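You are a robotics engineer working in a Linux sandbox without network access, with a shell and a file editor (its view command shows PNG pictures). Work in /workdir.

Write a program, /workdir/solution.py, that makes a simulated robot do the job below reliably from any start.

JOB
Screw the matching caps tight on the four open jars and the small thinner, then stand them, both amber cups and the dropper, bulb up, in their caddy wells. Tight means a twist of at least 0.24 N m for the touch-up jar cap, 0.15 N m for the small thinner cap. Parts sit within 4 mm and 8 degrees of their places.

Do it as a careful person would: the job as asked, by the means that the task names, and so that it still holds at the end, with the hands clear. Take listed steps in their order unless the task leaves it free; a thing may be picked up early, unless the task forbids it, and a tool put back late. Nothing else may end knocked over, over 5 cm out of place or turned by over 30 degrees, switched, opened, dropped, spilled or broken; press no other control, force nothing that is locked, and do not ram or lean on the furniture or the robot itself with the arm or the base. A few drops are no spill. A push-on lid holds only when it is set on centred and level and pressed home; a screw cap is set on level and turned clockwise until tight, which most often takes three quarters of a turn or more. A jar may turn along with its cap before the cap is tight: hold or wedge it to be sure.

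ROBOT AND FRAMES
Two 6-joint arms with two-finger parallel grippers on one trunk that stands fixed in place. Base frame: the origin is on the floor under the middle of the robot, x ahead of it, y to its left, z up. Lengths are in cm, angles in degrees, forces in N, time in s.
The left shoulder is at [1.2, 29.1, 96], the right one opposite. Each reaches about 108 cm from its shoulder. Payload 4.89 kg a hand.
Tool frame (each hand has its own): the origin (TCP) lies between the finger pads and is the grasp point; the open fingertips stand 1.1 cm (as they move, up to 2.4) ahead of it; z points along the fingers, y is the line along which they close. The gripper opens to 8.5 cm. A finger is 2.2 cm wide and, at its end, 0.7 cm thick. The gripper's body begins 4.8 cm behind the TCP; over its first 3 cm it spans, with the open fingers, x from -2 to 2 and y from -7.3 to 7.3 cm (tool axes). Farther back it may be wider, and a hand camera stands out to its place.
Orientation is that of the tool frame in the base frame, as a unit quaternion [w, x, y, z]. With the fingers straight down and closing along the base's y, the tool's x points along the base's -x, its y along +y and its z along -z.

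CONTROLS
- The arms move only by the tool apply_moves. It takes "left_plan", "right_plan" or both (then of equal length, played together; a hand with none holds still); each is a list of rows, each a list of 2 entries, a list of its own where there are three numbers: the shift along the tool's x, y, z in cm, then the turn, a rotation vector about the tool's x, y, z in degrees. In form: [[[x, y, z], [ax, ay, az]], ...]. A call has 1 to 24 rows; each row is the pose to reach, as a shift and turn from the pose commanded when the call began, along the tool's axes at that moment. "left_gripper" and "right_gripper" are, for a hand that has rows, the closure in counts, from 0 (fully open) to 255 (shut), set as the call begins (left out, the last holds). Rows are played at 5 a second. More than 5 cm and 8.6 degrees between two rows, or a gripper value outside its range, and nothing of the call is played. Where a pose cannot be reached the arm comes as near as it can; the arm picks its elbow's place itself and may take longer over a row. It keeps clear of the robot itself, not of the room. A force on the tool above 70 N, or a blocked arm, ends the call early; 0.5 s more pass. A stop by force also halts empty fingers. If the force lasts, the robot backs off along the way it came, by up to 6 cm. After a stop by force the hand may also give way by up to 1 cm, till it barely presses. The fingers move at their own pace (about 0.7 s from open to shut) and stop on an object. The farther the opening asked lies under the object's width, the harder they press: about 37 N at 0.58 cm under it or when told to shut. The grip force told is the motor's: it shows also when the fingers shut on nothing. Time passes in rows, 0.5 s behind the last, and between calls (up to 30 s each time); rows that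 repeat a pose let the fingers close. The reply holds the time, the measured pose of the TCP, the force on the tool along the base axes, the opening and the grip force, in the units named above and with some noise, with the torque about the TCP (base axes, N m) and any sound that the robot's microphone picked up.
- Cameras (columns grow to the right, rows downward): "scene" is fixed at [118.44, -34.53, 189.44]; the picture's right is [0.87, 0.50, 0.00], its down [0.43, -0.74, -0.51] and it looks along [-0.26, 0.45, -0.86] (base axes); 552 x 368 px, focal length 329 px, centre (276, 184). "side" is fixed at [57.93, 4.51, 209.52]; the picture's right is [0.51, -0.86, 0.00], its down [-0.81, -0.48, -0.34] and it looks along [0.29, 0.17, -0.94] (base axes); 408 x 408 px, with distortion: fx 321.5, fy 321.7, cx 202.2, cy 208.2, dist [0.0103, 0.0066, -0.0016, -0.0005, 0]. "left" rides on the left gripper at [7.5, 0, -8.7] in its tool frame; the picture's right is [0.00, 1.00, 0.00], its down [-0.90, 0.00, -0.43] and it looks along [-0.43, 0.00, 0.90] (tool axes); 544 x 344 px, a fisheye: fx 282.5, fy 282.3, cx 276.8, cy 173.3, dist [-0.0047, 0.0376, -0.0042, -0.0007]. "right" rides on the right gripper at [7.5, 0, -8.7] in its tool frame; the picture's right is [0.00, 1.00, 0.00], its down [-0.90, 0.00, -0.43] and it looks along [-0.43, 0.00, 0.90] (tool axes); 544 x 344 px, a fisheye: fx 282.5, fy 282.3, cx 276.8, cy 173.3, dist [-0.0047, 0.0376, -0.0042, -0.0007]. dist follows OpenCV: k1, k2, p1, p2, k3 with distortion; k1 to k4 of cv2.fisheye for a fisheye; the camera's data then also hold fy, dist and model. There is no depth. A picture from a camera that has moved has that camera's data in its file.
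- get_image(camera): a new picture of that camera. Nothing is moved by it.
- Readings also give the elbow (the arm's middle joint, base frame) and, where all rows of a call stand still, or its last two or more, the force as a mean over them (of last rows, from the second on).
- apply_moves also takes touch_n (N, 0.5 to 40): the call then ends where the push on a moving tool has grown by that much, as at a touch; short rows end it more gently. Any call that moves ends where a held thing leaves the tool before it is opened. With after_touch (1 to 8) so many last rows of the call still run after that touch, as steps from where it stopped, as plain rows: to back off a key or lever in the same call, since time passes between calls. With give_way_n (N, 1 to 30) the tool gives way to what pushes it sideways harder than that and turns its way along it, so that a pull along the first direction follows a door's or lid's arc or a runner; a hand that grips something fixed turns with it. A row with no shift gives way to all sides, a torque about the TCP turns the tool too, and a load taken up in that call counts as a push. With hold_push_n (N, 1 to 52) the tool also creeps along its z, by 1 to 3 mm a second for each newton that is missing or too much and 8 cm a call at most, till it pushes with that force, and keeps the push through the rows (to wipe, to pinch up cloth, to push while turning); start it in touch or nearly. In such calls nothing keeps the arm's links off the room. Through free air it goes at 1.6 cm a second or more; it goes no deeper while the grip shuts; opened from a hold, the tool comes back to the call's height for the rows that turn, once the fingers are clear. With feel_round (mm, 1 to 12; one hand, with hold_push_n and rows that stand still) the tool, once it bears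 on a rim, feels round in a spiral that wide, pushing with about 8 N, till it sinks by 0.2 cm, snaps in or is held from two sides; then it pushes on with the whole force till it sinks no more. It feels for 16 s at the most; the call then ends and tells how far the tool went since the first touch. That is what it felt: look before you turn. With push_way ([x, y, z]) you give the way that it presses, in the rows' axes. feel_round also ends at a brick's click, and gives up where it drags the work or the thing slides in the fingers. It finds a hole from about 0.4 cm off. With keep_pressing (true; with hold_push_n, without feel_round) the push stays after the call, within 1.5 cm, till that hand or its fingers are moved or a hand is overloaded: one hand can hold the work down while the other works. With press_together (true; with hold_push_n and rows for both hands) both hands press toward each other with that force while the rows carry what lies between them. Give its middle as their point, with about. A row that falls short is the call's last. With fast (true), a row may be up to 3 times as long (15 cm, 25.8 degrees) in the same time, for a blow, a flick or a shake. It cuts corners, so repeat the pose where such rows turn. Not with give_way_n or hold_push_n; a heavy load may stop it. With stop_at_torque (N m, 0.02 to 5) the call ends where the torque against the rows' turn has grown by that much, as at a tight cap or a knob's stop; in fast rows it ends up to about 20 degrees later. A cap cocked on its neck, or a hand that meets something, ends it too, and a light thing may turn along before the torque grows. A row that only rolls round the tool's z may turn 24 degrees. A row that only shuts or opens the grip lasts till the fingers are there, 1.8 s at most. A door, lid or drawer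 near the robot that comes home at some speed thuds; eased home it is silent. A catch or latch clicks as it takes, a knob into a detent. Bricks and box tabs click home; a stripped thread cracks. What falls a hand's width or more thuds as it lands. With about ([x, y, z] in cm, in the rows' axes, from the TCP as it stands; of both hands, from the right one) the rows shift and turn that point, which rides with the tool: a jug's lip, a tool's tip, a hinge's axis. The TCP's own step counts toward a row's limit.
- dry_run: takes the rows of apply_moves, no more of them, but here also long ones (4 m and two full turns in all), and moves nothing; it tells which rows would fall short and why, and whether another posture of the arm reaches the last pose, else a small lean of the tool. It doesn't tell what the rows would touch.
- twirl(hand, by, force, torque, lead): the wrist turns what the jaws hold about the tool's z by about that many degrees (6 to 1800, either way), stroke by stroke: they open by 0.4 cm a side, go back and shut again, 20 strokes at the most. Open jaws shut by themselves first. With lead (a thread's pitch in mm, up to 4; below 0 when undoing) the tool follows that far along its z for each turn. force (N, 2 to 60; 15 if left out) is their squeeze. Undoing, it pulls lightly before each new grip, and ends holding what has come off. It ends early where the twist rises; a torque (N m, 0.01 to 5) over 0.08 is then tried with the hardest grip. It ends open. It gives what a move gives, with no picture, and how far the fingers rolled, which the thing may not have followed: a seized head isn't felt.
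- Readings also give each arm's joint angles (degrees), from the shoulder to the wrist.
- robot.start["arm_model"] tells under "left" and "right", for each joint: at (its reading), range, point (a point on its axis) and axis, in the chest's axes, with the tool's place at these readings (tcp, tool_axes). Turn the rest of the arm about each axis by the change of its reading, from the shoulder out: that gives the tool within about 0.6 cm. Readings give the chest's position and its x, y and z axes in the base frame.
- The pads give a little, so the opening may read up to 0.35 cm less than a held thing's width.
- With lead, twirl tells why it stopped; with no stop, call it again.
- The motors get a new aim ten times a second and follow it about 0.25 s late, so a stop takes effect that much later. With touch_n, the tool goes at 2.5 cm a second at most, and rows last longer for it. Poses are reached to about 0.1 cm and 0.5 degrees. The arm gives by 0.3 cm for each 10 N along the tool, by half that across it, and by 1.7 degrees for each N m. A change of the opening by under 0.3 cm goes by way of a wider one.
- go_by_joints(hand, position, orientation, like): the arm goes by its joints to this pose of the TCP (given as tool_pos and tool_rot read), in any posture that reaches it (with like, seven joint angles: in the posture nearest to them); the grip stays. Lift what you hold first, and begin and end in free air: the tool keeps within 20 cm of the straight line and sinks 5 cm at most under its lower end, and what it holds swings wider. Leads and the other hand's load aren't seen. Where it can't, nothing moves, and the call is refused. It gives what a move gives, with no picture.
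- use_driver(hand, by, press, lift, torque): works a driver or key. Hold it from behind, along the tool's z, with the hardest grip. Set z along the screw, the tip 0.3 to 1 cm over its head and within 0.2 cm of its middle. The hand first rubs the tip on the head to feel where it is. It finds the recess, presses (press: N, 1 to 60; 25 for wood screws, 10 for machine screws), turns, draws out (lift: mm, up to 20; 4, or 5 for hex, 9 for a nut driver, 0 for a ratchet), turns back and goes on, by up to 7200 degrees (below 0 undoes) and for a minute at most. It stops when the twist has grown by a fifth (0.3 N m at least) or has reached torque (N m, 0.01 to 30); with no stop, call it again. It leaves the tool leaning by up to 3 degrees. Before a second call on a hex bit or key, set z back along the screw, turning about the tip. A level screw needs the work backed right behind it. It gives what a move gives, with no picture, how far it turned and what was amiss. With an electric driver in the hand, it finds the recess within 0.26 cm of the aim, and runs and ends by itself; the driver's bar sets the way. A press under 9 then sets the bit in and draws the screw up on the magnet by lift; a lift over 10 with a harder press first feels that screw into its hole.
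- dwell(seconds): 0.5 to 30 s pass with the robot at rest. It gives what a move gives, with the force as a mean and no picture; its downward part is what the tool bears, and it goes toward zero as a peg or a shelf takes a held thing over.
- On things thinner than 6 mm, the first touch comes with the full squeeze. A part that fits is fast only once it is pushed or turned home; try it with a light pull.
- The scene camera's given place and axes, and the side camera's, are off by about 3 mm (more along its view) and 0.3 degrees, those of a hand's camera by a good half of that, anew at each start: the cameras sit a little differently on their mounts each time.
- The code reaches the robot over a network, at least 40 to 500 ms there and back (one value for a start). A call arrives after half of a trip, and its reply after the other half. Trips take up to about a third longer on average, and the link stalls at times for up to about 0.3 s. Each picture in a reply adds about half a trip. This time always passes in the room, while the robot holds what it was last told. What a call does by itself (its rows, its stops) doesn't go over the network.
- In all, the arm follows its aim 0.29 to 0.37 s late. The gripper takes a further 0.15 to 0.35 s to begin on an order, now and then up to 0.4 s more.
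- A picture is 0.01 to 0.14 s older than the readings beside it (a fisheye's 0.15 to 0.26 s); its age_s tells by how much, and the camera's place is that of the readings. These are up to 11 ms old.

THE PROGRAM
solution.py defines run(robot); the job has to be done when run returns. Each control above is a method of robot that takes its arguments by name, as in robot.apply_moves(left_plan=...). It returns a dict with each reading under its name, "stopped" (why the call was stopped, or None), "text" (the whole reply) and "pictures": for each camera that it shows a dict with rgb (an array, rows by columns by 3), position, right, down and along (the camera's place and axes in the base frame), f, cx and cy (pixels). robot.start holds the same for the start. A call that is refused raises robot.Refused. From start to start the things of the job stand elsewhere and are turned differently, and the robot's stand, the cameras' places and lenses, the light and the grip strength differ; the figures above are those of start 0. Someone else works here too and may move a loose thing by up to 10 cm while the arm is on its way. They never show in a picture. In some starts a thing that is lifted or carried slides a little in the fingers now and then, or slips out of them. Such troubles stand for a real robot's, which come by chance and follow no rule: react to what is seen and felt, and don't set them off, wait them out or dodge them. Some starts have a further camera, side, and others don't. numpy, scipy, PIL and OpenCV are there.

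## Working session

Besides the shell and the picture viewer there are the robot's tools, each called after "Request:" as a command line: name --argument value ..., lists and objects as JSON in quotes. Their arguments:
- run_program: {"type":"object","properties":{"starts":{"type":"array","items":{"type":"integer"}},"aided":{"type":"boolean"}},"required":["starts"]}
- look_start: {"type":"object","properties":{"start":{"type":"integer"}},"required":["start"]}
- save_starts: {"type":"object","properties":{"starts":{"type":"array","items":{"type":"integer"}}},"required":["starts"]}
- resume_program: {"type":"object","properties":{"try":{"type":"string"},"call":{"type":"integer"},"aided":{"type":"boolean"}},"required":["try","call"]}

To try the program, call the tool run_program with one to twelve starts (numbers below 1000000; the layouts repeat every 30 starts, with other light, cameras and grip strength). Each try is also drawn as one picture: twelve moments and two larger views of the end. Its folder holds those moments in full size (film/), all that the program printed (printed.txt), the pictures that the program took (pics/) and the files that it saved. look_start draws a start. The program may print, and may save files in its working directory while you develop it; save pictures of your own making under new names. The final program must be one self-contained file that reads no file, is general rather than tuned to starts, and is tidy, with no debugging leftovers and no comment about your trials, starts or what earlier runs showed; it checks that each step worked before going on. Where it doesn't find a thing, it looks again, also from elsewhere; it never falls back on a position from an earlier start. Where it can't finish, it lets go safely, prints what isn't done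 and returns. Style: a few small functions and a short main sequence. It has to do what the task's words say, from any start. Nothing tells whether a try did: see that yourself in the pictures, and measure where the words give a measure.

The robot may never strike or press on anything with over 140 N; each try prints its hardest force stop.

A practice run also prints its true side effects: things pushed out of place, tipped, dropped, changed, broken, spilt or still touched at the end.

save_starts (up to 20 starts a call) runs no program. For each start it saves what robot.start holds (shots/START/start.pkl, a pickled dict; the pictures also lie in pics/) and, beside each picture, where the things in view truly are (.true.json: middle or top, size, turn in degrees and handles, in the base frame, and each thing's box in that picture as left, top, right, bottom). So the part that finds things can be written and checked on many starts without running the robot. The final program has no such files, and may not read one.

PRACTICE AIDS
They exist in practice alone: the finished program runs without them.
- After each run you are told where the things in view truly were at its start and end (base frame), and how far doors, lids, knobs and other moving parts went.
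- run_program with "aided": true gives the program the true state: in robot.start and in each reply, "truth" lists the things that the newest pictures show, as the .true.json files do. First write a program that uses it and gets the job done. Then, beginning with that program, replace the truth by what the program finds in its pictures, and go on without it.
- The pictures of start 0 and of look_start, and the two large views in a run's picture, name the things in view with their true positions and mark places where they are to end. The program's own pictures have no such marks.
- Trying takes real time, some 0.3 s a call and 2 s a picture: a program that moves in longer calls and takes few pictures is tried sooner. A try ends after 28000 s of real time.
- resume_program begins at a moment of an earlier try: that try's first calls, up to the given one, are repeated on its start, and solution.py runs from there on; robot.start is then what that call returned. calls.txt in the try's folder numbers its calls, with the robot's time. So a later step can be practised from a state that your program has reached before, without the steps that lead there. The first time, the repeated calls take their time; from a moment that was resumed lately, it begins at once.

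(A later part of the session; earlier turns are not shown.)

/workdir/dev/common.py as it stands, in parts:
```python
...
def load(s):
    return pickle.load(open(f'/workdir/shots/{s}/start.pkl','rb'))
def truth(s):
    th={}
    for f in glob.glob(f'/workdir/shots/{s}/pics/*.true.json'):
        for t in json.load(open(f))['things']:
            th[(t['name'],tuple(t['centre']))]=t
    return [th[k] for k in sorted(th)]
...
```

```bash
cd /workdir && cat src/30_arm.py
```

```text
# ---------------------------------------------------------------- commanding the arms

# Length and turn of one row, and whether the rows are fast ones.
Pace = namedtuple('Pace', 'step turn fast')
BRISK, LADEN, GENTLE = Pace(8.0, 18.0, True), Pace(5.0, 18.0, True), Pace(2.5, 7.0, False)
CREEP = Pace(0.3, 7.0, False)
SHUT = 0.0


class Arm:
    """One arm. Each move starts from the measured pose, so errors never add up."""

    def __init__(self, robot, hand, readings):
        self.robot, self.hand, self.readings = robot, hand, readings
        self.mount = np.zeros(6)    # how the hand camera sits off its given place and axes
        self.load = None            # the thing in the fingers
        self.in_hand = None         # the middle of its top, in the tool frame

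    def read(self, name):
        return np.array(self.readings[f'{self.hand}_{name}'], float)

    @property
    def axes(self):
        return Rotation.from_quat(np.roll(self.read('tool_rot'), -1)).as_matrix()

    @property
    def pose(self):
        axes, joints = self.axes, self.read('joint angles')
        roughly = MIRROR[self.hand] * (joints[0] - joints[6])
        heading = roughly + (bearing([axes[1, 1], -axes[0, 1]]) - roughly + 180) % 360 - 180
        return np.r_[self.read('tool_pos'), heading, bearing([-axes[2, 2], -axes[2, 0]])]

    @property
    def opening(self):
        return float(self.read('gripper_width'))

    def play(self, rows, opening=None, **options):
        """Plays rows and returns why they were stopped, if they were."""
        if opening is not None:
            options[f'{self.hand}_gripper'] = int(np.clip(round((8.52 - opening) * 30), 0, 255))
        try:
            reply = self.robot.apply_moves(**{f'{self.hand}_plan': np.asarray(rows, float).tolist()}, **options)
        except self.robot.Refused as refusal:
            raise Setback(f'a move was refused: {refusal}')
        self.readings.update(reply)
        if self.load and opening is None and not self.holds(self.load.shape.top_width):
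            lost, self.load = self.load, None
            lost.dropped(self.pose)
            raise Setback(f'the {lost.name} slipped out of the fingers')
        return reply['stopped']

    def holds(self, width):
        return self.read('grasp_force') > 2 and abs(self.opening - width) < 0.7

    def stay(self, rows=1, **options):
        return self.play(np.zeros((rows, 2, 3)), **options)

    def roll(self, degrees, per_row=22.0, **options):
        """Turns about the tool's own z, clockwise seen from above."""
        count = int(np.ceil(abs(degrees) / per_row))
        rows = np.zeros((count, 2, 3))
        rows[:, 1, 2] = np.arange(1, count + 1) * degrees / count
        return self.play(rows, **options)

    def follow(self, poses, **options):
        for first in range(0, len(poses), 24):
            part, axes = poses[first:first + 24], self.axes
            give = self.read('contact_force') @ axes * [0.015, 0.015, 0.03]
            shifts = (part[:, :3] - self.read('tool_pos')) @ axes + give * (np.linalg.norm(give) > 0.05)
            turns = Rotation.from_matrix(axes.T @ tool_axes(part)).as_rotvec(degrees=True)
            stopped = self.play(np.stack([shifts, turns], 1), **options)
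            if stopped:
                return stopped
        return None

    def move(self, *goals, pace=GENTLE, **options):
        """Moves through free air, by way of each goal."""
        poses = [self.pose[None]]
        for goal in goals:
            poses.append(way_between(poses[-1][-1], goal, pace.step, pace.turn))
            poses += [goal[None]] * pace.fast
        stopped = self.follow(np.vstack(poses[1:] + poses[-1:] * pace.fast), fast=pace.fast, **options)
        if stopped or np.linalg.norm(self.pose[:3] - goals[-1][:3]) > 1.5:
            raise Setback(f'the {self.hand} hand did not arrive: {stopped or "it fell short"}')

    def settle(self, goal, within=0.07):
        for _ in range(3):
            if apart(self.pose, goal) < within and abs(self.pose[2] - goal[2]) < 0.2:
                break
            self.move(goal)

    def feel_toward(self, goal, force, step=CREEP.step):
        """Moves slowly toward the goal till something is touched, and returns by how much it fell short."""
        self.follow(way_between(self.pose, goal, step, CREEP.turn), touch_n=force)
        return np.linalg.norm(self.pose[:3] - goal[:3])

    def press_down(self, force, rows=4):
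        """Sinks till the tool bears down with this force."""
        self.stay(rows, hold_push_n=force, push_way=(-UP @ self.axes).tolist())

    def view(self):
        return View(self.robot.get_image(camera=self.hand)['pictures'][self.hand], self.mount)
```

```bash
cd /workdir && cat src/40_vision.py
```

```text
# ---------------------------------------------------------------- seeing

FINGER_ROW = 198    # below this row a hand camera's picture shows the fingers


class View:
    """A picture and the camera that took it."""

    def __init__(self, picture, mount=np.zeros(6)):
        self.picture, self.fisheye = picture, picture.get('model') == 'fisheye'
        self.rgb = cv2.GaussianBlur(picture['rgb'].astype(np.float32), (0, 0), 0.6)
        self.rgb = self.rgb[:FINGER_ROW] if self.fisheye else self.rgb
        pixels = self.rgb[::3, ::3].reshape(-1, 3)
        self.table_colour = pixels[np.argsort(pixels.min(1))[len(pixels) * 3 // 4:-len(pixels) // 20]].mean(0)
        self.set_mount(mount)

    def set_mount(self, mount):
        axes = np.array([self.picture[name] for name in ('right', 'down', 'along')], float).T
        self.eye = np.array(self.picture['position']) + axes @ mount[:3]
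        self.axes = axes @ Rotation.from_rotvec(mount[3:], degrees=True).as_matrix()

    def pixels(self, points):
        camera = self.picture
        x, y, z = np.moveaxis((points - self.eye) @ self.axes, -1, 0)
        if self.fisheye:
            off_axis = np.hypot(x, y) + 1e-9
            angle = np.arctan2(off_axis, z)
            gain = angle * np.polyval([*camera['dist'][::-1], 1], angle ** 2) / off_axis
        else:
            gain = 1 / np.maximum(z, 1e-3)
        return np.stack([camera['f'] * gain * x + camera['cx'],
                         camera.get('fy', camera['f']) * gain * y + camera['cy']], -1)

    def colours(self, points):
        """The colour seen toward each point; NaN where it is out of view."""
        at = self.pixels(points).astype(np.float32).reshape(-1, points.shape[-2], 2)
        return cv2.remap(self.rgb, at, None, cv2.INTER_LINEAR, borderValue=(np.nan,) * 3).reshape(points.shape)

    def tints(self, points):
        return self.colours(points) / self.table_colour

    def nearness(self, points):
        """How much this view of each point counts."""
        return (25 / np.linalg.norm(points - self.eye, axis=-1)) ** 3

    def onto_level(self, points, z):
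        """The points moved along their lines of sight to the height z."""
        return self.eye + (points - self.eye) * (z - self.eye[2]) / (points[..., 2:] - self.eye[2])


def grid(centre, half, step):
    ticks = np.arange(-round(half / step), round(half / step) + 1) * step
    x, y = np.meshgrid(centre[0] + ticks, centre[1] + ticks)
    return np.stack([x, y, np.full_like(x, centre[2])], -1)


def window(size, step):
    return (round(size / step) | 1,) * 2


class Edges:
    """The edges of a view, laid flat on a level square, as doubled-angle directions of even strength."""

    def __init__(self, view, centre, half, step, blur):
        points = grid(centre, half, step)
        self.eye, self.corner, self.step = view.eye, points[0, 0], step
        rgb = view.colours(points)
        gx, gy = (cv2.Sobel(rgb, -1, *order) / (8 * step) for order in ((1, 0), (0, 1)))
        seen = np.isfinite(gx + gy).all(-1)
        pixel = np.linalg.norm(points - view.eye, axis=-1) / view.picture['f']
        light = cv2.blur(np.nan_to_num(rgb.mean(-1), nan=100), window(1.5, step)) + 20
        gain = (pixel / light) ** 2 * seen
        xx, yy, xy = (np.nan_to_num((a * b).mean(-1)) * gain for a, b in ((gx, gx), (gy, gy), (gx, gy)))
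        strongest = cv2.dilate(xx + yy, np.ones(window(0.4, step))) + 0.03 ** 2
        field = np.dstack([(xx - yy) / strongest, 2 * xy / strongest, seen])
        self.field = cv2.GaussianBlur(field.astype(np.float32), (0, 0), blur / step)

    def match(self, places, arcs, spokes=24):
        """For a thing standing at each place: how well its arcs show, and what share of them is in view."""
        away = (places[..., :2] - self.eye[:2]).astype(np.float32)
        origin = ((self.eye - self.corner)[:2] / self.step).astype(np.float32)
        total = seen = weight = 0
        for angle in np.arange(spokes) * 2 * np.pi / spokes:
            way = np.array([np.cos(angle), np.sin(angle)], np.float32)
            along, doubled = away @ way, np.array([np.cos(2 * angle), np.sin(2 * angle), 0], np.float32)
            for radius, height, half in arcs:
                scale = float((self.eye[2] - self.corner[2]) / (self.eye[2] - places[0, 0, 2] - height) / self.step)
                found = cv2.remap(self.field, (away + radius * way) * scale + origin, None, cv2.INTER_LINEAR)
                shows = along * half >= 0
                total, seen, weight = total + shows * (found @ doubled), seen + shows * found[..., 2], weight + shows
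        return total / weight, seen / weight


def summit(score, places):
    """The middle of the highest peak of a score."""
    above = np.maximum(score - score.max() + 0.15 * abs(score.max()) + 1e-6, 0)
    patches = cv2.connectedComponents((above > 0).astype(np.uint8))[1]
    weight = above * (patches == patches.flat[score.argmax()])
    return (places * weight[..., None]).sum((0, 1)) / weight.sum()


def pinpoint(view, place, arcs, within):
    """Where near the place the arcs fit best, how well, and what share of them is in view."""
    heights = [height for _, height, _ in arcs]
    top = place + max(heights) * UP
    foot = view.onto_level(place + min(heights) * UP, top[2])
    edges = Edges(view, (top + foot) / 2, within + 2.8 + min(apart(top, foot) / 2, 10), 0.06, 0.05)
    places = grid(place, within, 0.04)
    score, seen = edges.match(places, arcs, 32)
    return summit(score, places), score.max(), seen.flat[score.argmax()]


# ---------------------------------------------------------------- finding the caddy

def well_at(caddy, name):
    """The middle of a well's mouth. The caddy is given as the middle of its top and its turn."""
    return caddy[:3] + spun([*WELLS[name][:2], 0], caddy[3])


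def detail(rgb, step):
    level = np.log(rgb + 25)
    level = 2.5 * level - 1.5 * level.mean(-1, keepdims=True)
    return level - cv2.GaussianBlur(level, (0, 0), 1.2 / step)


def caddy_drawing(step):
    rings = {'blue jar': (30, 55, 160), 'red jar': (175, 35, 30), 'silver jar': (120, 125, 130),
             'black jar': (30, 30, 30)}
    points = grid((0, 0, 0), CADDY_HALF[1] + 1, step)
    points = points[:, np.abs(points[0, :, 0]) < CADDY_HALF[0] + 1.1]
    rgb = np.full(points.shape, 185, np.float32)
    rgb[(np.abs(points[..., :2]) < CADDY_HALF).all(-1)] = 160, 140, 105
    for name, well in WELLS.items():
        rgb[apart(points, well) < well[2]] = rings.get(name, 0)
        rgb[apart(points, well) < well[2] - 0.45 * (name in rings)] = 45, 35, 28
    return detail(cv2.GaussianBlur(rgb, (0, 0), 0.7), step)


def spot_caddy(view, centre, half, step=0.4):
    """The best likeness to the caddy around the centre, and the caddy's rough pose there."""
    drawing, flat = caddy_drawing(step), grid((0, 0, 0), half + 11, step)
    best = -1.0, None
    for turn in range(-90, 90, 6):
        points = spun(flat, turn) + centre
        seen = detail(np.nan_to_num(view.colours(points), nan=150), step)
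        for flip in (1, -1):
            fit = cv2.matchTemplate(seen, drawing[::flip, ::flip], cv2.TM_CCOEFF_NORMED)
            _, likeness, _, (column, row) = cv2.minMaxLoc(fit)
            if likeness > best[0]:
                middle = points[row + len(drawing) // 2, column + drawing.shape[1] // 2]
                best = likeness, np.r_[middle, (turn + 270 - 90 * flip) % 360 - 180]
    return best


def sight_wells(view, caddy, names, within):
    """Where the mouths of these wells show, at the height of the caddy's top."""
    sightings = {}
    for name in names:
        middle, score, seen = pinpoint(view, well_at(caddy, name), ((WELLS[name][2], 0, WHOLE),), within)
        if seen > 0.85 and score > 0.35:
            sightings[name] = middle
    return sightings


def calibrate(views, rough, mounts, names):
    """Fits the caddy's pose and the hand cameras' mounts to views, {hand: views}, of the named wells.

    Also returns how many sightings agree with the fit."""
    start = np.concatenate([rough] + [mounts[hand] for hand in views])
    leeway = np.r_[1.0, 1.0, 0.5, 5.0, np.full(len(start) - 4, 0.27)]

    def misfits(unknowns, sightings):
        for seen_by_hand, mount in zip(views.values(), unknowns[4:].reshape(-1, 6)):
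            for view in seen_by_hand:
                view.set_mount(mount)
        off = [(view.pixels(well_at(unknowns[:4], name)) - pixel) / 0.4 for view, name, pixel in sightings]
        return np.concatenate([(unknowns - start) / leeway] + off)

    unknowns = start
    for within in (1.2, 0.4):
        sightings = [(view, name, view.pixels(middle)) for view in sum(views.values(), [])
                     for name, middle in sight_wells(view, unknowns[:4], names, within).items()]
        unknowns = least_squares(misfits, unknowns, loss='cauchy', args=(sightings,)).x
    agreeing = (np.abs(misfits(unknowns, sightings)[len(start):].reshape(-1, 2)).max(1, initial=0) < 4).sum()
    return unknowns[:4], dict(zip(views, unknowns[4:].reshape(-1, 6))), agreeing


def over_caddy(points, caddy, margin=0.0):
    return (np.abs(spun(points - caddy[:3], -caddy[3])[..., :2]) < CADDY_HALF + margin).all(-1)


# ---------------------------------------------------------------- finding the things

def overhead(views, points):
    """The tint at each point, blended over the views."""
    tints = np.array([view.tints(points) for view in views])
    weights = np.array([view.nearness(points) for view in views])[..., None] * np.isfinite(tints)
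    return (np.nan_to_num(tints) * weights).sum(0) / (weights.sum(0) + 1e-9)


def tint_misfit(views, thing, place):
    """How unlike the thing's tint is the one seen at this place: about 1 for the next most like paint."""
    rim = direction(np.arange(0, 360, 15)) * min(1.1, 0.6 * thing.shape.radius)
    disc = place + thing.shape.tint_height * UP + np.vstack([0.35 * rim, 0.7 * rim, rim])
    tints = [view.tints(disc) for view in sorted(views, key=lambda view: -view.nearness(place))]
    tints = [tint for tint in tints if np.isfinite(tint).all()][:3]
    if not tints:
        return 9.0
    off = np.log((np.median(np.vstack(tints), 0) + 0.05) / np.add(thing.tint, 0.05))
    return (off.mean() / 0.6) ** 2 + ((off - off.mean()) ** 2).sum() / 0.3 ** 2


def likeness(views, places, shapes):
    """For each shape, how well it shows at each place in all the views; about 1 where such a thing stands."""
    centre, half = places.mean((0, 1)), np.ptp(places[..., 0]) / 2
    sums = dict.fromkeys(shapes, 0)
    for view in views:
        edges, nearness = Edges(view, centre + 3 * UP, half + 8, 0.14, 0.13), view.nearness(places)
        for shape in shapes:
            score, seen = edges.match(places, shape.arcs, 16)
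            sums[shape] = sums[shape] + np.array([score, seen]) * nearness * seen ** 2
    return {shape: score / (seen + 0.15) / shape.usual_score for shape, (score, seen) in sums.items()}


def sight_standing(views, things, places, allowed):
    """Where each of the things stands, for those that show."""
    scores = likeness(views, places, {thing.shape for thing in things})
    best = np.max(list(scores.values()), 0) * allowed
    sites = places[(best > 0.55) & (best == cv2.dilate(best, np.ones(window(5.0, places[0, 1, 0] - places[0, 0, 0]))))]
    fits, spots = np.zeros((len(things), len(sites))), np.zeros((len(things), len(sites), 3))
    for column, site in enumerate(sites):
        near = apart(places, site) < 1.5
        for row, thing in enumerate(things):
            score = scores[thing.shape][near]
            spots[row, column] = places[near][score.argmax()]
            fits[row, column] = max(0, score.max() - 0.5 * tint_misfit(views, thing, spots[row, column]))
    pairs = zip(*linear_sum_assignment(fits, maximize=True))
    return {things[row]: spots[row, column] for row, column in pairs if fits[row, column] > 0.5}


def confirm(view, thing, place, within=2.0):
    """The thing's exact place, if it shows near this one."""
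    place, score, _ = pinpoint(view, place, thing.shape.arcs, within)
    return place if score > 0.55 * thing.shape.usual_score and tint_misfit([view], thing, place) < 1.2 else None


def tube_likeness(views, bulb, bearings):
    """How clearly a pale streak runs from the bulb toward each of the bearings."""
    along, across = direction(bearings)[:, None], direction(bearings + 90)[:, None]
    streak = bulb + 0.45 * UP + along * np.arange(2, 8, 0.2)[:, None]
    left, middle, right = (overhead(views, streak + side * across) @ [-1, 1.5, 0.5] for side in (-0.75, 0, 0.75))
    return np.median(middle - np.maximum(left, right), 1)


def sight_dropper(views, centre, half, caddy):
    """The spot under the lying dropper's bulb and the bearing of its tip, if it shows."""
    places = grid(centre + 0.7 * UP, half, 0.12)
    red, green, blue = np.moveaxis(overhead(views, places), -1, 0)
    count, patches, stats, _ = cv2.connectedComponentsWithStats((red > 0.85 * (green + blue) + 0.05).astype(np.uint8))
    best = 0.02, None
    for patch in np.flatnonzero(np.abs(stats[:, cv2.CC_STAT_AREA] * 0.12 ** 2 - 3.8) < 2):
        points = places[patches == patch]
        bulb, (spread, axes) = points.mean(0) - 0.7 * UP, np.linalg.eigh(np.cov(points[:, :2].T))
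        if 1.8 < spread[1] / spread[0] < 9 and not over_caddy(bulb, caddy):
            bearings = bearing(axes[:, 1]) + np.r_[-15:16, 165:196]
            streaks = tube_likeness(views, bulb, bearings)
            if streaks.max() > best[0]:
                best = streaks.max(), (bulb, bearings[streaks.argmax()])
    return best[1]


def sight_clutter(views, places):
    """The places that no view shows as bare table. Mere flecks of paint don't count."""
    tints = np.nan_to_num([view.tints(places) for view in views])
    bare = ((tints.min(-1) > 0.55) & (np.ptp(tints, axis=-1) < 0.12)).any(0)
    _, patches, stats, _ = cv2.connectedComponentsWithStats((~bare).astype(np.uint8))
    area = stats[patches, cv2.CC_STAT_AREA] * (places[0, 1, 0] - places[0, 0, 0]) ** 2
    return ~bare & (area > 2.5)
```

```bash
cd /workdir && cat dev/pbase.py dev/p4.py dev/p6.py dev/sv.py dev/det5.py dev/common.py dev/lg.sh
```

```text
import sys,pickle,time
np.set_printoptions(suppress=True,linewidth=200,precision=2)
def rest_pose(hand): return np.array([50,-36*MIRROR[hand],102,0,0.])
def camera_pose(hand,target,distance,heading,tilt=0):
    ray=np.array([-0.24,0,0.97])
    outward=neutral_heading(hand,target)
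    for extra in range(0,55,5):
        for h,t in ((heading,tilt+extra*(1 if abs(heading-outward)<90 else -1)),(outward,extra+10)):
            pose=pose_for(target,HAND_CAMERA+distance*ray,h,t)
            if reachable(hand,pose) and pose[2]>89: return pose
    print('NO VIEW',hand,target,heading)
def log(arm,tag):
    r=arm.readings; h=arm.hand
    extra=[l for l in r['text'].split('\n') if not l.startswith(('clock','left_','right_','chest','stopped'))]
    T=[(t['name'][-7:],t['centre'],t.get('yaw'),t.get('tilt')) for t in r.get('truth',[]) if apart(t['centre'],arm.pose)<5 and 'caddy' not in t['name']]
    print(f"t{r['clock']} {h[0]} {tag} p{arm.pose} F{r[h+'_contact_force']} M{r[h+'_moment']} w{arm.opening} g{r[h+'_grasp_force']}",(r['stopped'] or '')[:90],extra or '',str(T).replace("'",'').replace(',',''))
_play=Arm.play
def play(self,rows,opening=None,**o):
    try: return _play(self,rows,opening,**o)
    finally: log(self,' '.join(f'{k}={v}' for k,v in o.items() if k not in('push_way',) and v)+f' n{len(rows)}')
Arm.play=play
class Th:
    def __init__(s,t,shape): s.place=np.r_[t['centre'][:2],74.]; s.shape=shape; s.name=t['name']
    def dropped(s,p): print('DROPPED')
N=[0]
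def shot(arm,tag):
    r=arm.robot.get_image(camera=arm.hand); N[0]+=1
    pickle.dump({'pic':r['pictures'][arm.hand],'cam':arm.hand,'truth':r.get('truth'),'pose':arm.pose,'axes':arm.axes},open(f'shot_{N[0]:03d}_{tag}.pkl','wb'))
    return View(r['pictures'][arm.hand],arm.mount)
def travel(arm,goal,z=89,**o):
    p=arm.pose; z=max(z,goal[2]); w=[]
    if p[2]<z-.5: w.append(drawn_in(arm.hand,np.r_[p[:2],z,p[3:]]))
    w.append(drawn_in(arm.hand,np.r_[goal[:2],z,goal[3:]]))
    if goal[2]<z: w.append(goal)
    arm.move(*w,pace=LADEN if arm.load else BRISK,**o)
def pick(arm,th,A,T=0,dx=0):
    w=th.shape.top_width; top=th.place+UP*th.shape.height; g=pose_for(top,top_in_hand(w,T),A,T)
    travel(arm,shifted(g,UP*11),opening=w+1.6); shot(arm,'look')
    arm.move(shifted(g,UP*2.2),pace=Pace(4.5,7,False)); arm.feel_toward(g,4,.5); arm.settle(g,.12); arm.stay(opening=SHUT)
    arm.load=th; arm.in_hand=(top-arm.pose[:3])@arm.axes*[1,0,1]; print('in hand',arm.in_hand)
def lever(arm,point,zero):
    F=arm.read('contact_force')-zero[0]; M=(arm.read('moment')-zero[1])*100-np.cross(point-arm.pose[:3],F)
    return np.array([-M[1],M[0],0])/max(F[2],1)
import sys,pickle,time
np.set_printoptions(suppress=True,linewidth=200,precision=2)
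def rest_pose(hand): return np.array([50,-36*MIRROR[hand],102,0,0.])
def camera_pose(hand,target,distance,heading,tilt=0):
    ray=np.array([-0.24,0,0.97])
    outward=neutral_heading(hand,target)
    for extra in range(0,55,5):
        for h,t in ((heading,tilt+extra*(1 if abs(heading-outward)<90 else -1)),(outward,extra+10)):
            pose=pose_for(target,HAND_CAMERA+distance*ray,h,t)
            if reachable(hand,pose) and pose[2]>89: return pose
    print('NO VIEW',hand,target,heading)
def log(arm,tag):
    r=arm.readings; h=arm.hand
    extra=[l for l in r['text'].split('\n') if not l.startswith(('clock','left_','right_','chest','stopped'))]
    T=[(t['name'][-7:],t['centre'],t.get('yaw'),t.get('tilt')) for t in r.get('truth',[]) if apart(t['centre'],arm.pose)<5 and 'caddy' not in t['name']]
    print(f"t{r['clock']} {h[0]} {tag} p{arm.pose} F{r[h+'_contact_force']} M{r[h+'_moment']} w{arm.opening} g{r[h+'_grasp_force']}",(r['stopped'] or '')[:90],extra or '',str(T).replace("'",'').replace(',',''))
_play=Arm.play
def play(self,rows,opening=None,**o):
    try: return _play(self,rows,opening,**o)
    finally: log(self,' '.join(f'{k}={v}' for k,v in o.items() if k not in('push_way',) and v)+f' n{len(rows)}')
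Arm.play=play
class Th:
    def __init__(s,t,shape): s.place=np.r_[t['centre'][:2],74.]; s.shape=shape; s.name=t['name']
    def dropped(s,p): print('DROPPED')
N=[0]
def shot(arm,tag):
    r=arm.robot.get_image(camera=arm.hand); N[0]+=1
    pickle.dump({'pic':r['pictures'][arm.hand],'cam':arm.hand,'truth':r.get('truth'),'pose':arm.pose,'axes':arm.axes},open(f'shot_{N[0]:03d}_{tag}.pkl','wb'))
    return View(r['pictures'][arm.hand],arm.mount)
def travel(arm,goal,z=89,**o):
    p=arm.pose; z=max(z,goal[2]); w=[]
    if p[2]<z-.5: w.append(drawn_in(arm.hand,np.r_[p[:2],z,p[3:]]))
    w.append(drawn_in(arm.hand,np.r_[goal[:2],z,goal[3:]]))
    if goal[2]<z: w.append(goal)
    arm.move(*w,pace=LADEN if arm.load else BRISK,**o)
def pick(arm,th,A,T=0,dx=0):
    w=th.shape.top_width; top=th.place+UP*th.shape.height; g=pose_for(top,top_in_hand(w,T),A,T)
    travel(arm,shifted(g,UP*11),opening=w+1.6); shot(arm,'look')
    arm.move(shifted(g,UP*2.2),pace=Pace(4.5,7,False)); arm.feel_toward(g,4,.5); arm.settle(g,.12); arm.stay(opening=SHUT)
    arm.load=th; arm.in_hand=(top-arm.pose[:3])@arm.axes*[1,0,1]; print('in hand',arm.in_hand)
def lever(arm,point,zero):
    F=arm.read('contact_force')-zero[0]; M=(arm.read('moment')-zero[1])*100-np.cross(point-arm.pose[:3],F)
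    return np.array([-M[1],M[0],0])/max(F[2],1)
def probe_cap(arm,other,cap,ves,rng,caddy,well):
    pick(arm,cap,neutral_heading(arm.hand,cap.place)+60)
    A=neutral_heading(arm.hand,ves.place)+165; rim=ves.place+UP*ves.shape.height
    g=pose_for(rim+UP*cap.shape.height,arm.in_hand,A,0); travel(arm,shifted(g,UP*8),91); shot(arm,'held')
    g=shifted(g,direction(rng.uniform(0,360))*.35)
    for i in range(8):
        arm.move(shifted(g,UP*.4),pace=Pace(4.5,7,False)); arm.settle(shifted(g,UP*.4),.09); arm.press_down(12)
        print('SINK',g[2]-arm.pose[2])
        if g[2]-arm.pose[2]>.5: break
        l=lever(arm,arm.pose[:3]+arm.axes@arm.in_hand-UP*cap.shape.height,(0,0)); print('LEVER',l,'true',ves.place-arm.pose[:3]-arm.axes@arm.in_hand)
        g[:2]=arm.pose[:2]+.2*l[:2]/np.linalg.norm(l); arm.move(shifted(arm.pose,UP*.4))
    else: return
    arm.roll(330,hold_push_n=15)
    two=rng.random()<.5
    if two:
        p=arm.pose; arm.load=None; arm.stay(opening=cap.shape.top_width+1.2); arm.move(p); arm.roll(-330); arm.stay(opening=SHUT); arm.load=cap; arm.roll(300,hold_push_n=15)
    shape=CAPPED_JAR if ves.shape is JAR else CAPPED_BOTTLE; cap.shape=shape; hang=arm.pose[2]-74; print('HANG',hang)
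    s=MIRROR[arm.hand]; at=np.array([66,-8*s,92+hang-(0 if ves.shape is JAR else 3)]); travel(arm,np.r_[at,neutral_heading(arm.hand,at)+150,0],95); shot(arm,'heldvessel')
    body=arm.pose[:3]+arm.axes@[arm.in_hand[0],0,hang-(1.6 if ves.shape is JAR else 4.5)]
    h=pose_for(body,[0,0,1.0],-50*s,80); pre=shifted(h,-tool_axes(h)[:,2]*8)
    other.move(pre,pace=BRISK,opening=6.5); shot(other,'holder'); other.move(h); other.settle(h,.12); other.stay(opening=SHUT)
    if not two:
        arm.roll(200,per_row=8.4,stop_at_torque=.08); arm.stay(3)
    lim=rng.choice([.4,.4,2])
    for i in range(25):
        arm.roll(4 if i<12 else 10,2); m=(arm.read('moment')[2]-other.read('moment')[2])/2; print('TORQUE',m)
        if m>lim or 'crack' in arm.readings['text']: break
    other.stay(opening=6.5); other.move(pre); other.move(rest_pose(other.hand),pace=BRISK)
    w=well_at(caddy,well); A=neutral_heading(arm.hand,w)+70; foot=np.array([arm.in_hand[0],0,hang])
    g=pose_for(w,foot,A,0)
    if not reachable(arm.hand,g): w=ves.place+UP*WELL_DEPTH; g=pose_for(w,foot,neutral_heading(arm.hand,w),0); print('well too far')
    travel(arm,shifted(g,UP*7),95); shot(arm,'well')
    g=shifted(g,direction(rng.uniform(0,360))*rng.choice([.2,.35,.5]))
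    for i in range(6):
        arm.move(shifted(g,UP*.4),pace=Pace(4.5,7,False)); arm.settle(shifted(g,UP*.4),.09); arm.press_down(8,6)
        print('WELL SINK',g[2]-arm.pose[2],'true',w-arm.pose[:3]-arm.axes@foot)
        if g[2]-arm.pose[2]>1.4: break
        l=lever(arm,arm.pose[:3]+arm.axes@foot,(0,0)); print('LEVER',l)
        g[:2]=arm.pose[:2]-.2*l[:2]/np.linalg.norm(l); arm.move(np.r_[arm.pose[:2],g[2]+.4,g[3:]])
    arm.move(arm.pose); arm.load=None; arm.stay(opening=4.4); travel(arm,shifted(arm.pose,UP*10)); shot(arm,'placed'); travel(arm,rest_pose(arm.hand))
def probe_dropper(arms,t,caddy,rng):
    u=direction(t['yaw']+95+1.3); c=np.array(t['centre']); bulb=np.r_[(c-u*3.9)[:2],74]; arm=arms['right']; th=Th(t,DROPPER); th.place=bulb
    A=bearing(u)-180
    if not reachable('right',pose_for(bulb+UP*12,top_in_hand(1.35,-45),A,-45)): print('dropper out of reach'); return
    pick(arm,th,A,-45); tip=(np.r_[(c+u*5.3)[:2],74.3]-arm.pose[:3])@arm.axes; tip[1]=0
    travel(arm,shifted(arm.pose,UP*14)); shot(arm,'heldDropper'); w=well_at(caddy,'dropper'); g=pose_for(w,tip,neutral_heading('right',w),42.7)
    arm.move(shifted(g,UP*6),pace=LADEN); shot(arm,'dropperHover'); arm.move(shifted(g,UP*.6)); arm.settle(shifted(g,UP*.6)); shot(arm,'dropperNear')
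    short=arm.feel_toward(shifted(g,-UP*2.3),5,.2); print('DROPPER short',short); arm.stay(3)
    if short>.8: arm.stay(5,hold_push_n=4,push_way=(-UP@arm.axes).tolist())
    if rng.random()<.5: arm.stay(4,give_way_n=1)
    shot(arm,'dropperIn'); arm.load=None
    if rng.random()<.5: arm.stay(opening=1.6); arm.stay(4)
    arm.stay(opening=3.5); arm.stay(4); arm.move(shifted(arm.pose,-arm.axes[:,2]*7)); shot(arm,'dropperFree'); print([t for t in arm.readings['truth'] if 'dropper' in t['name']])
def main(robot):
    R=dict(robot.start); arms={h:Arm(robot,h,R) for h in MIRROR}; T=R['truth']; rng=np.random.default_rng(int(R['left_tool_pos'][0]*100))
    pickle.dump(robot.start,open('start.pkl','wb'))
    like,caddy=max((spot_caddy(View(p),WORK_AREA,36) for c,p in R['pictures'].items() if c not in MIRROR),key=lambda x:x[0]); print(like,caddy)
    arms['right'].move(rest_pose('right'),pace=BRISK); views={}
    for h,arm in arms.items():
        s=MIRROR[h]; views[h]=[]; out=neutral_heading(h,caddy)
        plan=[(caddy[:3]+spun([x,-s*y,-2.4],caddy[3]),34,caddy[3],0) for x,y in ((-9,32),(9,32),(9,10),(-9,10))]+[(caddy[:3],23,out,25),(caddy[:3],23,out+s*70,0),(caddy[:3],26,out+s*150,-15)]
        for p in plan:
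            arm.move(camera_pose(h,*p),pace=BRISK); views[h].append(shot(arm,'survey'))
        arm.move(rest_pose(h),pace=BRISK)
    _,c2=spot_caddy(views['left'][4],caddy[:3],4,.25)
    caddy,mounts,n=calibrate(views,c2); t=[t for t in T if 'caddy' in t['name']][0]; tc=np.r_[t['centre'][:2],76.4,t['yaw']+90]
    print('CADDY',caddy-tc,n,mounts); pickle.dump((caddy,mounts),open('cal.pkl','wb'))
    for h in arms: arms[h].mount=mounts[h]
    caddy[2]=76.4
    by=lambda n:[t for t in T if t['name']==n]
    pairs=[(Th(c,JAR_CAP),Th(j,JAR),n+' jar') for c,j,n in zip(by('touch-up jar cap'),by('touch-up jar'),('black','silver','red','blue'))]
    tp=[(Th(c,BOTTLE_CAP),Th(j,BOTTLE),'thinner') for c,j in zip(by('small thinner cap'),by('small thinner bottle'))]
    bottle=np.array(by('small thinner bottle')[0]['centre'])
    for cap,ves,well in tp+pairs:
        hs=[h for h in arms if all(reachable(h,np.r_[x.place[:2],z,neutral_heading(h,x.place),0]) for x,z in((cap,82),(ves,88))) and (well=='thinner' or min(apart(ves.place,bottle),apart(cap.place,bottle))>9)]
        if hs:
            try: probe_cap(arms[hs[0]],arms['right' if hs[0]=='left' else 'left'],cap,ves,rng,caddy,well)
            except Setback as e: print('SETBACK',e); shot(arms[hs[0]],'setback'); return
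            break
    try: probe_dropper(arms,by('paint dropper')[0],caddy,rng)
    except Setback as e: print('SETBACK',e); shot(arms['right'],'setback')
def run(robot):
    sys.stdout=open('log.txt','w',buffering=1)
    try: main(robot)
    finally: sys.stdout=sys.__stdout__
def now(arm,ves):
    T=[t for t in arm.readings['truth'] if t['name']==ves.name and apart(t['centre'],ves.place)<3]
    if T: ves.place=np.r_[T[0]['centre'][:2],74.]
    return ves.place.copy()
def main(robot):
    R=dict(robot.start); arms={h:Arm(robot,h,R) for h in MIRROR}; T=R['truth']; rng=np.random.default_rng(int(R['left_tool_pos'][0]*100))
    arms['right'].move(rest_pose('right'),pace=BRISK); arm=arms['left']
    by=lambda n:[t for t in T if t['name']==n]
    ok=lambda x,z: reachable('left',np.r_[x.place[:2],z,neutral_heading('left',x.place),0])
    bottle=Th(by('small thinner bottle')[0],BOTTLE); bc=Th(by('small thinner cap')[0],BOTTLE_CAP)
    if ok(bc,82) and ok(bottle,92): cap,ves=bc,bottle
    else:
        cap=[c for c in (Th(t,JAR_CAP) for t in by('touch-up jar cap')) if ok(c,82) and apart(c.place,bottle.place)>10][0]
        ves=[c for c in (Th(t,JAR) for t in by('touch-up jar')) if ok(c,90) and apart(c.place,bottle.place)>9][0]
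    print('VESSEL',ves.name)
    pick(arm,cap,neutral_heading(arm.hand,cap.place)+60)
    A=neutral_heading(arm.hand,ves.place)+165; foot=arm.in_hand+[0,0,cap.shape.height]
    travel(arm,shifted(pose_for(ves.place+UP*ves.shape.height,foot,A,0),UP*6),92); shot(arm,'held')
    bottom=lambda: arm.pose[:3]+arm.axes@foot
    zrim=74+ves.shape.height
    for trial,method in enumerate(['H','T15','H','T22']*5):
        p0=now(arm,ves); off=direction(rng.uniform(0,360))*rng.uniform(.05,.3); rim=np.r_[(p0+off)[:2],zrim]; t0=R['clock']; n=0
        sunk=lambda: zrim-bottom()[2]
        A1=A-rng.uniform(0,36)
        if method[0]=='T':
            tilt=-int(method[1:]); u=-direction(A1); edge=foot+[-1.4,0,0]; dip=.33
            at=lambda e,z,t: pose_for(rim-u*(1.4+e)+UP*z,edge,A1,t)
            arm.move(at(.55,1,tilt)); arm.move(at(.55,.2,tilt)); arm.move(at(.55,-dip,tilt))
            way=[at(e,-dip,tilt) for e in (.3,.05,-.2,-.3)]
            arm.follow(np.array(way)); 
            arm.follow(np.array([at(-.3-.1*k/6,-dip,tilt*(1-k/6)) for k in range(1,7)]))
            arm.feel_toward(at(-.3,-.6,0),3,.15); n=1
        else:
            spots=grid(rim,.8,.02); belief=np.exp(-apart(spots,rim)**2/(2*.2**2))
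            arm.move(pose_for(rim+UP*.5,foot,A1,0))
            while n<16:
                n+=1; aim=(spots*belief[...,None]).sum((0,1))/belief.sum(); aim[2]=zrim; h=A1-5*n
                g=pose_for(aim,foot,h,0); p=arm.pose
                arm.follow(np.array([np.r_[p[:2],g[2]+.35,p[3:]],shifted(g,UP*.35),shifted(g,UP*.35),shifted(g,-UP*.25),shifted(g,-UP*.25),shifted(g,-UP*.25)]))
                if arm.read('contact_force')[2]<2.5:
                    arm.follow(np.array([shifted(arm.pose,-UP*.25)]*3))
                if sunk()>.3: break
                b=bottom(); l=lever(arm,b,(0,0)); F=arm.read('contact_force')[2]
                print('HOP',n,'aim',(aim-p0)[:2],'at',(b-p0)[:2],'sunk',round(sunk(),2),'F',F,'lever',l[:2])
                to=(spots-b)[...,:2]; d=np.linalg.norm(to,axis=-1)+1e-6
                err=np.linalg.norm(1.3*to/d[...,None]-l[:2],axis=-1)
                belief=belief*(.05+np.exp(-err**2/(2*(.5+2.5/max(F,1))**2)))*(1-.8*np.exp(-d**2/(2*.07**2)))
                belief=cv2.GaussianBlur(belief/belief.max(),(0,0),1.5)
        print('RESULT',method,'off',off[:2],'n',n,'sunk',round(sunk(),2),'t',round(R['clock']-t0,1),'moved',(now(arm,ves)-p0)[:2],[t['tilt'] for t in R['truth'] if apart(t['centre'],p0)<2])
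        arm.move(np.r_[arm.pose[:2],rim[2]+foot[2]+1.3,arm.pose[3],0])
    shot(arm,'end')
def run(robot):
    sys.stdout=open('log.txt','w',buffering=1)
    try: main(robot)
    except Setback as e: print('SETBACK',e)
    finally: sys.stdout=sys.__stdout__
import pickle,glob,sys,time,numpy as np,cv2
np.set_printoptions(suppress=True,linewidth=200,precision=2)
def lib(*extra):
    import types
    m=types.ModuleType('S'); src=''.join(open(f).read() for f in sorted(glob.glob('/workdir/src/*.py'))+list(extra)); open('/tmp/S.py','w').write(src); exec(compile(src,'/tmp/S.py','exec'),m.__dict__); return m
def label(T):
    out={}; cnt={}
    for t in T:
        n=t['name']; k=cnt[n]=cnt.get(n,-1)+1
        col=('black','silver','red','blue')
        name={'touch-up jar':lambda:col[k]+' jar','touch-up jar cap':lambda:col[k]+' cap','small thinner bottle':lambda:'thinner','small thinner cap':lambda:'thinner cap',
              'amber measuring cup':lambda:('first cup','second cup')[k],'paint dropper':lambda:'dropper','paint caddy':lambda:'caddy'}.get(n,lambda:n+str(k))()
        out[name]=t
    return out
def surveys(S,pat='009'):
    for d in sorted(glob.glob(f'/workdir/runs/{pat}_start*')):
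        caddy,mounts=pickle.load(open(d+'/cal.pkl','rb')); st=pickle.load(open(d+'/start.pkl','rb'))
        sh=[pickle.load(open(f,'rb')) for f in sorted(glob.glob(d+'/shot_*survey.pkl'))]
        yield d.split('/')[-1],caddy,[S.View(s['pic'],mounts[s['cam']]) for s in sh],label(st['truth']),mounts
import sys; sys.path.insert(0,'dev')
from sv import *
S=lib(); ims=[]
for name,caddy,views,T,_ in surveys(S):
    things=S.things_of_the_job(); th=things[:-1]+[t.cap for t in things if t.cap]
    c=np.r_[caddy[:2],caddy[2]-2.4]; places=S.grid(c,48,.2); t0=time.time()
    found=S.sight_standing(views,th,places,~S.over_caddy(places,caddy,1)); t1=time.time()
    err=lambda t,p:min(S.apart(p,T[n]['centre']) for n in ((t.name,) if 'cup' not in t.name else ('first cup','second cup')))
    e={t.name:err(t,p) for t,p in found.items()}
    mis=max((S.tint_misfit(views,t,p),t.name) for t,p in found.items())
    d=S.sight_dropper(views,c,48,caddy); t=T['dropper']; u=t['yaw']+96.3; b=np.array(t['centre'])-3.9*S.direction(u)
    conf=[]
    for t,p in found.items():
        v=max([v for v in views if np.isfinite(v.colours(p+np.array([[3,0,0],[-3,0,0],[0,3,0],[0,-3,0],[0,0,t.shape.height+1]]))).all()],key=lambda v:v.nearness(p)); q=S.confirm(v,t,p); conf.append((9 if q is None else round(err(t,q),2),t.name))
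    print(name,len(found),f'{max(e.values()):.2f} tint {mis[0]:.2f} {mis[1]}','drop',d and (S.spun(d[0]-b,-u)[:2],round((d[1]-u+180)%360-180),S.tube_likeness(views,d[0],np.array([d[1],d[1]+180]))),max(conf),f'{t1-t0:.0f}s {time.time()-t1:.0f}s',flush=True)
    P=S.grid(c,48,.4); cl=S.sight_clutter(views,P); im=np.clip(S.overhead(views,P)*220,0,255).astype(np.uint8); im[cl]=im[cl]//2+np.uint8([127,0,127]); ims.append(im[::-1])
cv2.imwrite('pics/clut.png',np.vstack([np.hstack(ims[:6]),np.hstack(ims[6:12])])[...,::-1])
import json,glob,pickle,numpy as np,cv2
def load(s):
    return pickle.load(open(f'/workdir/shots/{s}/start.pkl','rb'))
def truth(s):
    th={}
    for f in glob.glob(f'/workdir/shots/{s}/pics/*.true.json'):
        for t in json.load(open(f))['things']:
            th[(t['name'],tuple(t['centre']))]=t
    return [th[k] for k in sorted(th)]
def project(c,P):
    P=np.asarray(P,float)-np.asarray(c['position'])
    x=P@np.asarray(c['right']);y=P@np.asarray(c['down']);z=P@np.asarray(c['along'])
    fx=c['f'];fy=c.get('fy',fx)
    if c.get('model')=='fisheye':
        r=np.hypot(x,y)+1e-12;t=np.arctan2(r,z);k=c['dist'];t2=t*t
        td=t*(1+t2*(k[0]+t2*(k[1]+t2*(k[2]+t2*k[3]))))
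        u=td*x/r;v=td*y/r
    else:
        u=x/z;v=y/z
        if 'dist' in c:
            k1,k2,p1,p2,k3=c['dist'];r2=u*u+v*v;g=1+r2*(k1+r2*(k2+r2*k3))
            u,v=u*g+2*p1*u*v+p2*(r2+2*u*u),v*g+p1*(r2+2*v*v)+2*p2*u*v
    return np.stack([fx*u+c['cx'],fy*v+c['cy']],-1)
def topview(c,z,x0,x1,y0,y1,ppc):
    xs=np.arange(x1,x0,-1/ppc);ys=np.arange(y1,y0,-1/ppc)
    X,Y=np.meshgrid(xs,ys,indexing='ij')
    uv=project(c,np.stack([X,Y,np.full_like(X,z)],-1)).astype(np.float32)
    return cv2.remap(c['rgb'],uv[...,0],uv[...,1],cv2.INTER_CUBIC)
#!/bin/bash
sed -E 's/hold_push_n/push/; s/fast=True //; s/\["(left|right) joints allow[^"]*"\]//; s/ +/ /g; s/None//g; s/\(ner cap/(cap/; s/\[ /[/g; s/, /,/g' | cut -c1-${1:-200}
```

View /workdir/start0/pics/000_scene.png

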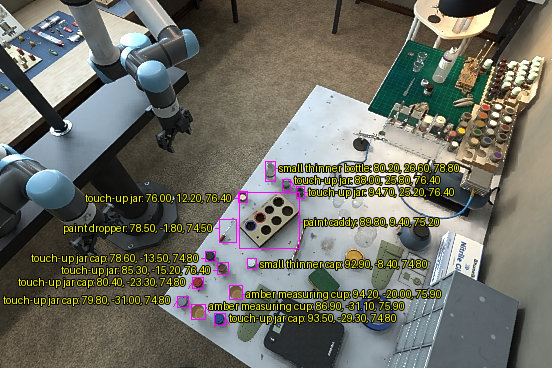

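```bash
cd /workdir && python3 -c "
import json
t=json.load(open('shots/3/pics/000_scene.true.json')) if __import__('os').path.exists('shots/3/pics/000_scene.true.json') else None
import glob
print(glob.glob('shots/3/*'), glob.glob('shots/3/pics/*'))
"; ls runs; ls runs/009_start2 | head -80
```

```text
['shots/3/start.pkl', 'shots/3/pics'] ['shots/3/pics/000_scene.png', 'shots/3/pics/000_left.json', 'shots/3/pics/000_left.png', 'shots/3/pics/000_side.true.json', 'shots/3/pics/000_scene.json', 'shots/3/pics/000_scene.true.json', 'shots/3/pics/000_right.true.json', 'shots/3/pics/000_right.png', 'shots/3/pics/000_left.true.json', 'shots/3/pics/000_side.json', 'shots/3/pics/000_right.json', 'shots/3/pics/000_side.png']
003_start28
004_start28
005_start28
006_start0
006_start1
006_start13
006_start16
006_start19
006_start9
008_start118
008_start148
008_start28
008_start58
008_start88
009_start10
009_start11
009_start12
009_start14
009_start15
009_start16
009_start17
009_start2
009_start4
009_start5
009_start7
009_start8
010_start11
010_start14
010_start2
010_start5
010_start8
011_start11
011_start14
011_start2
011_start5
cal.pkl
calls.txt
film
film.png
log.txt
pics
printed.txt
shot_001_survey.pkl
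shot_002_survey.pkl
shot_003_survey.pkl
shot_004_survey.pkl
shot_005_survey.pkl
shot_006_survey.pkl
shot_007_survey.pkl
shot_008_survey.pkl
shot_009_survey.pkl
shot_010_survey.pkl
shot_011_survey.pkl
shot_012_survey.pkl
shot_013_survey.pkl
shot_014_survey.pkl
shot_015_look.pkl
shot_016_held.pkl
shot_017_look.pkl
shot_018_heldDropper.pkl
shot_019_dropperHover.pkl
shot_020_dropperNear.pkl
shot_021_dropperIn.pkl
shot_022_dropperFree.pkl
solution.py
start.pkl
```

```bash
cd /workdir && sed -n '20,200p' runs/009_start4/log.txt | dev/lg.sh 230 | head -130
```

```text
t43.2 r n12 p[78.51 -1.47 87.63 -88.6 -44.82] F[0.2,0.3,0.0] M[-0.01,0.02,0.0] w2.91 g0.0 [(dropper [78.5 3.2 74.5] -5.0 88)]
t44.6 r n2 p[78.68 -1.68 78.92 -88.53 -45.07] F[0.1,0.0,0.5] M[-0.01,0.0,0.02] w2.91 g0.1 [(dropper [78.5 3.2 74.5] -5.0 88)]
t46.4 r touch_n=4 n5 p[78.6 -1.61 76.72 -88.53 -45.07] F[-0.8,-0.1,-0.4] M[-0.02,-0.02,-0.01] w2.91 g0.1 [(dropper [78.5 3.2 74.5] -5.0 88)]
t47.9 r n1 p[78.6 -1.61 76.72 -88.6 -44.82] F[0.4,-0.6,0.0] M[0.0,0.0,-0.01] w1.28 g42.4 [(dropper [78.5 3.2 74.6] -3.0 88)]
in hand [-0.28 0. 1.58]
t50.1 r n7 p[78.5 -1.71 90.61 -88.53 -45.07] F[0.3,-0.9,0.3] M[0.01,0.0,0.01] w1.28 g43.0 [(dropper [78.4 3.1 88.5] -3.0 89)]
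t53.3 r n11 p[90.54 -4.27 92.67 15.19 42.79] F[0.3,-0.2,0.1] M[-0.01,0.0,0.01] w1.28 g42.5 [(dropper [92.4 -3.7 87.8] 38.0 1)]
t54.8 r n3 p[90.61 -4.47 87.2 15.78 42.8 ] F[0.3,0.1,0.3] M[0.03,-0.03,0.0] w1.28 g43.6 [(dropper [92.4 -3.9 82.3] 39.0 1)]
t55.8 r n1 p[90.67 -4.32 87.21 15.81 42.33] F[-0.3,0.1,-0.8] M[-0.01,0.03,-0.01] w1.28 g42.7 [(dropper [92.5 -3.8 82.3] 39.0 1)]
t59.7 r touch_n=5 n15 p[90.7 -4.27 84.81 15.74 42.78] F[-0.1,-0.2,0.4] M[0.0,-0.07,-0.02] w1.28 g43.2 stopped in row 15 (right hand): the force on the tool changed by as much as was asked; the [(dropper [92.6 -3.7 79.9] 39.0 1)]
DROPPER short 0.5148166977287535
t61.1 r n3 p[90.7 -4.28 84.81 15.77 42.65] F[0.7,-0.2,1.5] M[0.01,-0.04,0.03] w1.28 g42.8 [(dropper [92.6 -3.7 79.9] 39.0 1)]
t62.7 r n1 p[90.71 -4.28 84.81 15.77 42.65] F[0.4,0.2,0.3] M[0.03,-0.01,0.04] w3.48 g0.0 [(dropper [92.6 -3.7 79.9] 39.0 1)]
t64.3 r n4 p[90.71 -4.28 84.82 15.77 42.65] F[-0.3,-0.4,0.2] M[-0.03,0.0,0.05] w3.48 g0.2 [(dropper [92.6 -3.7 79.9] 39.0 1)]
t65.7 r n3 p[86.06 -5.53 89.83 15.78 42.8 ] F[0.6,0.0,0.5] M[0.01,0.0,-0.03] w3.48 g0.1 [(jar cap [89.2 -9.3 74.8] 89.0 0)]
[{'name': 'paint dropper','centre': [92.6,-3.7,79.9],'size': [1.4,1.4,10.6],'yaw': 39.0,'tilt': 1,'foot_top_z': [74.6,85.3]}]
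```

```bash
cd /workdir && python3 -c "
import sys; sys.path.insert(0,'dev')
from common import *
for t in truth(3): print(t)
" | cut -c1-260
```

```text
{'name': 'amber measuring cup', 'centre': [81.5, 0.1, 75.9], 'size': [4.4, 4.3, 3.8], 'yaw': 116.0, 'tilt': 0, 'foot_top_z': [74.0, 77.8], 'box': [101, 239, 130, 271]}
{'name': 'amber measuring cup', 'centre': [91.3, -8.6, 75.9], 'size': [4.4, 4.3, 3.8], 'yaw': -81.0, 'tilt': 0, 'foot_top_z': [74.0, 77.8], 'box': [84, 271, 110, 292]}
{'name': 'paint caddy', 'centre': [89.0, 15.7, 75.2], 'size': [20.4, 11.6, 2.4], 'yaw': -101.0, 'tilt': 0, 'foot_top_z': [74.0, 76.4], 'box': [167, 255, 263, 317]}
{'name': 'paint dropper', 'centre': [78.5, 13.2, 74.5], 'size': [1.4, 1.4, 10.6], 'yaw': -5.0, 'tilt': 88, 'foot_top_z': [73.4, 75.7], 'box': [186, 238, 212, 245]}
{'name': 'small thinner bottle', 'centre': [90.2, 36.0, 78.8], 'size': [4.2, 4.2, 9.6], 'yaw': 141.0, 'tilt': 0, 'foot_top_z': [74.0, 83.6], 'box': [299, 281, 328, 333]}
{'name': 'small thinner cap', 'centre': [87.0, -17.2, 74.8], 'size': [3.0, 3.0, 1.6], 'yaw': 72.0, 'tilt': 0, 'foot_top_z': [74.0, 75.6], 'box': [56, 253, 73, 270]}
{'name': 'touch-up jar', 'centre': [80.5, 46.4, 76.4], 'size': [3.4, 3.4, 4.9], 'yaw': -107.0, 'tilt': 0, 'foot_top_z': [74.0, 78.9], 'box': [363, 244, 377, 270]}
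{'name': 'touch-up jar', 'centre': [83.2, 31.9, 76.4], 'size': [3.4, 3.4, 4.9], 'yaw': -26.0, 'tilt': 0, 'foot_top_z': [74.0, 78.9], 'box': [282, 256, 303, 289]}
{'name': 'touch-up jar', 'centre': [83.2, 39.8, 76.4], 'size': [3.4, 3.4, 4.9], 'yaw': 39.0, 'tilt': 0, 'foot_top_z': [74.0, 78.9], 'box': [326, 254, 351, 286]}
{'name': 'touch-up jar', 'centre': [96.8, 44.6, 76.4], 'size': [3.4, 3.4, 4.9], 'yaw': 47.0, 'tilt': 0, 'foot_top_z': [74.0, 78.9], 'box': [340, 302, 363, 329]}
{'name': 'touch-up jar cap', 'centre': [79.8, -16.6, 74.8], 'size': [3.4, 3.4, 1.7], 'yaw': -117.0, 'tilt': 0, 'foot_top_z': [74.0, 75.7], 'box': [44, 226, 63, 246]}
{'name': 'touch-up jar cap', 'centre': [80.5, -8.4, 74.8], 'size': [3.4, 3.4, 1.7], 'yaw': -2.0, 'tilt': 0, 'foot_top_z': [74.0, 75.7], 'box': [74, 232, 94, 252]}
{'name': 'touch-up jar cap', 'centre': [91.6, 0.9, 74.8], 'size': [3.4, 3.4, 1.7], 'yaw': -162.0, 'tilt': 0, 'foot_top_z': [74.0, 75.7]}
{'name': 'touch-up jar cap', 'centre': [93.1, -18.4, 74.8], 'size': [3.4, 3.4, 1.7], 'yaw': 172.0, 'tilt': 0, 'foot_top_z': [74.0, 75.7], 'box': [62, 271, 78, 284]}
```

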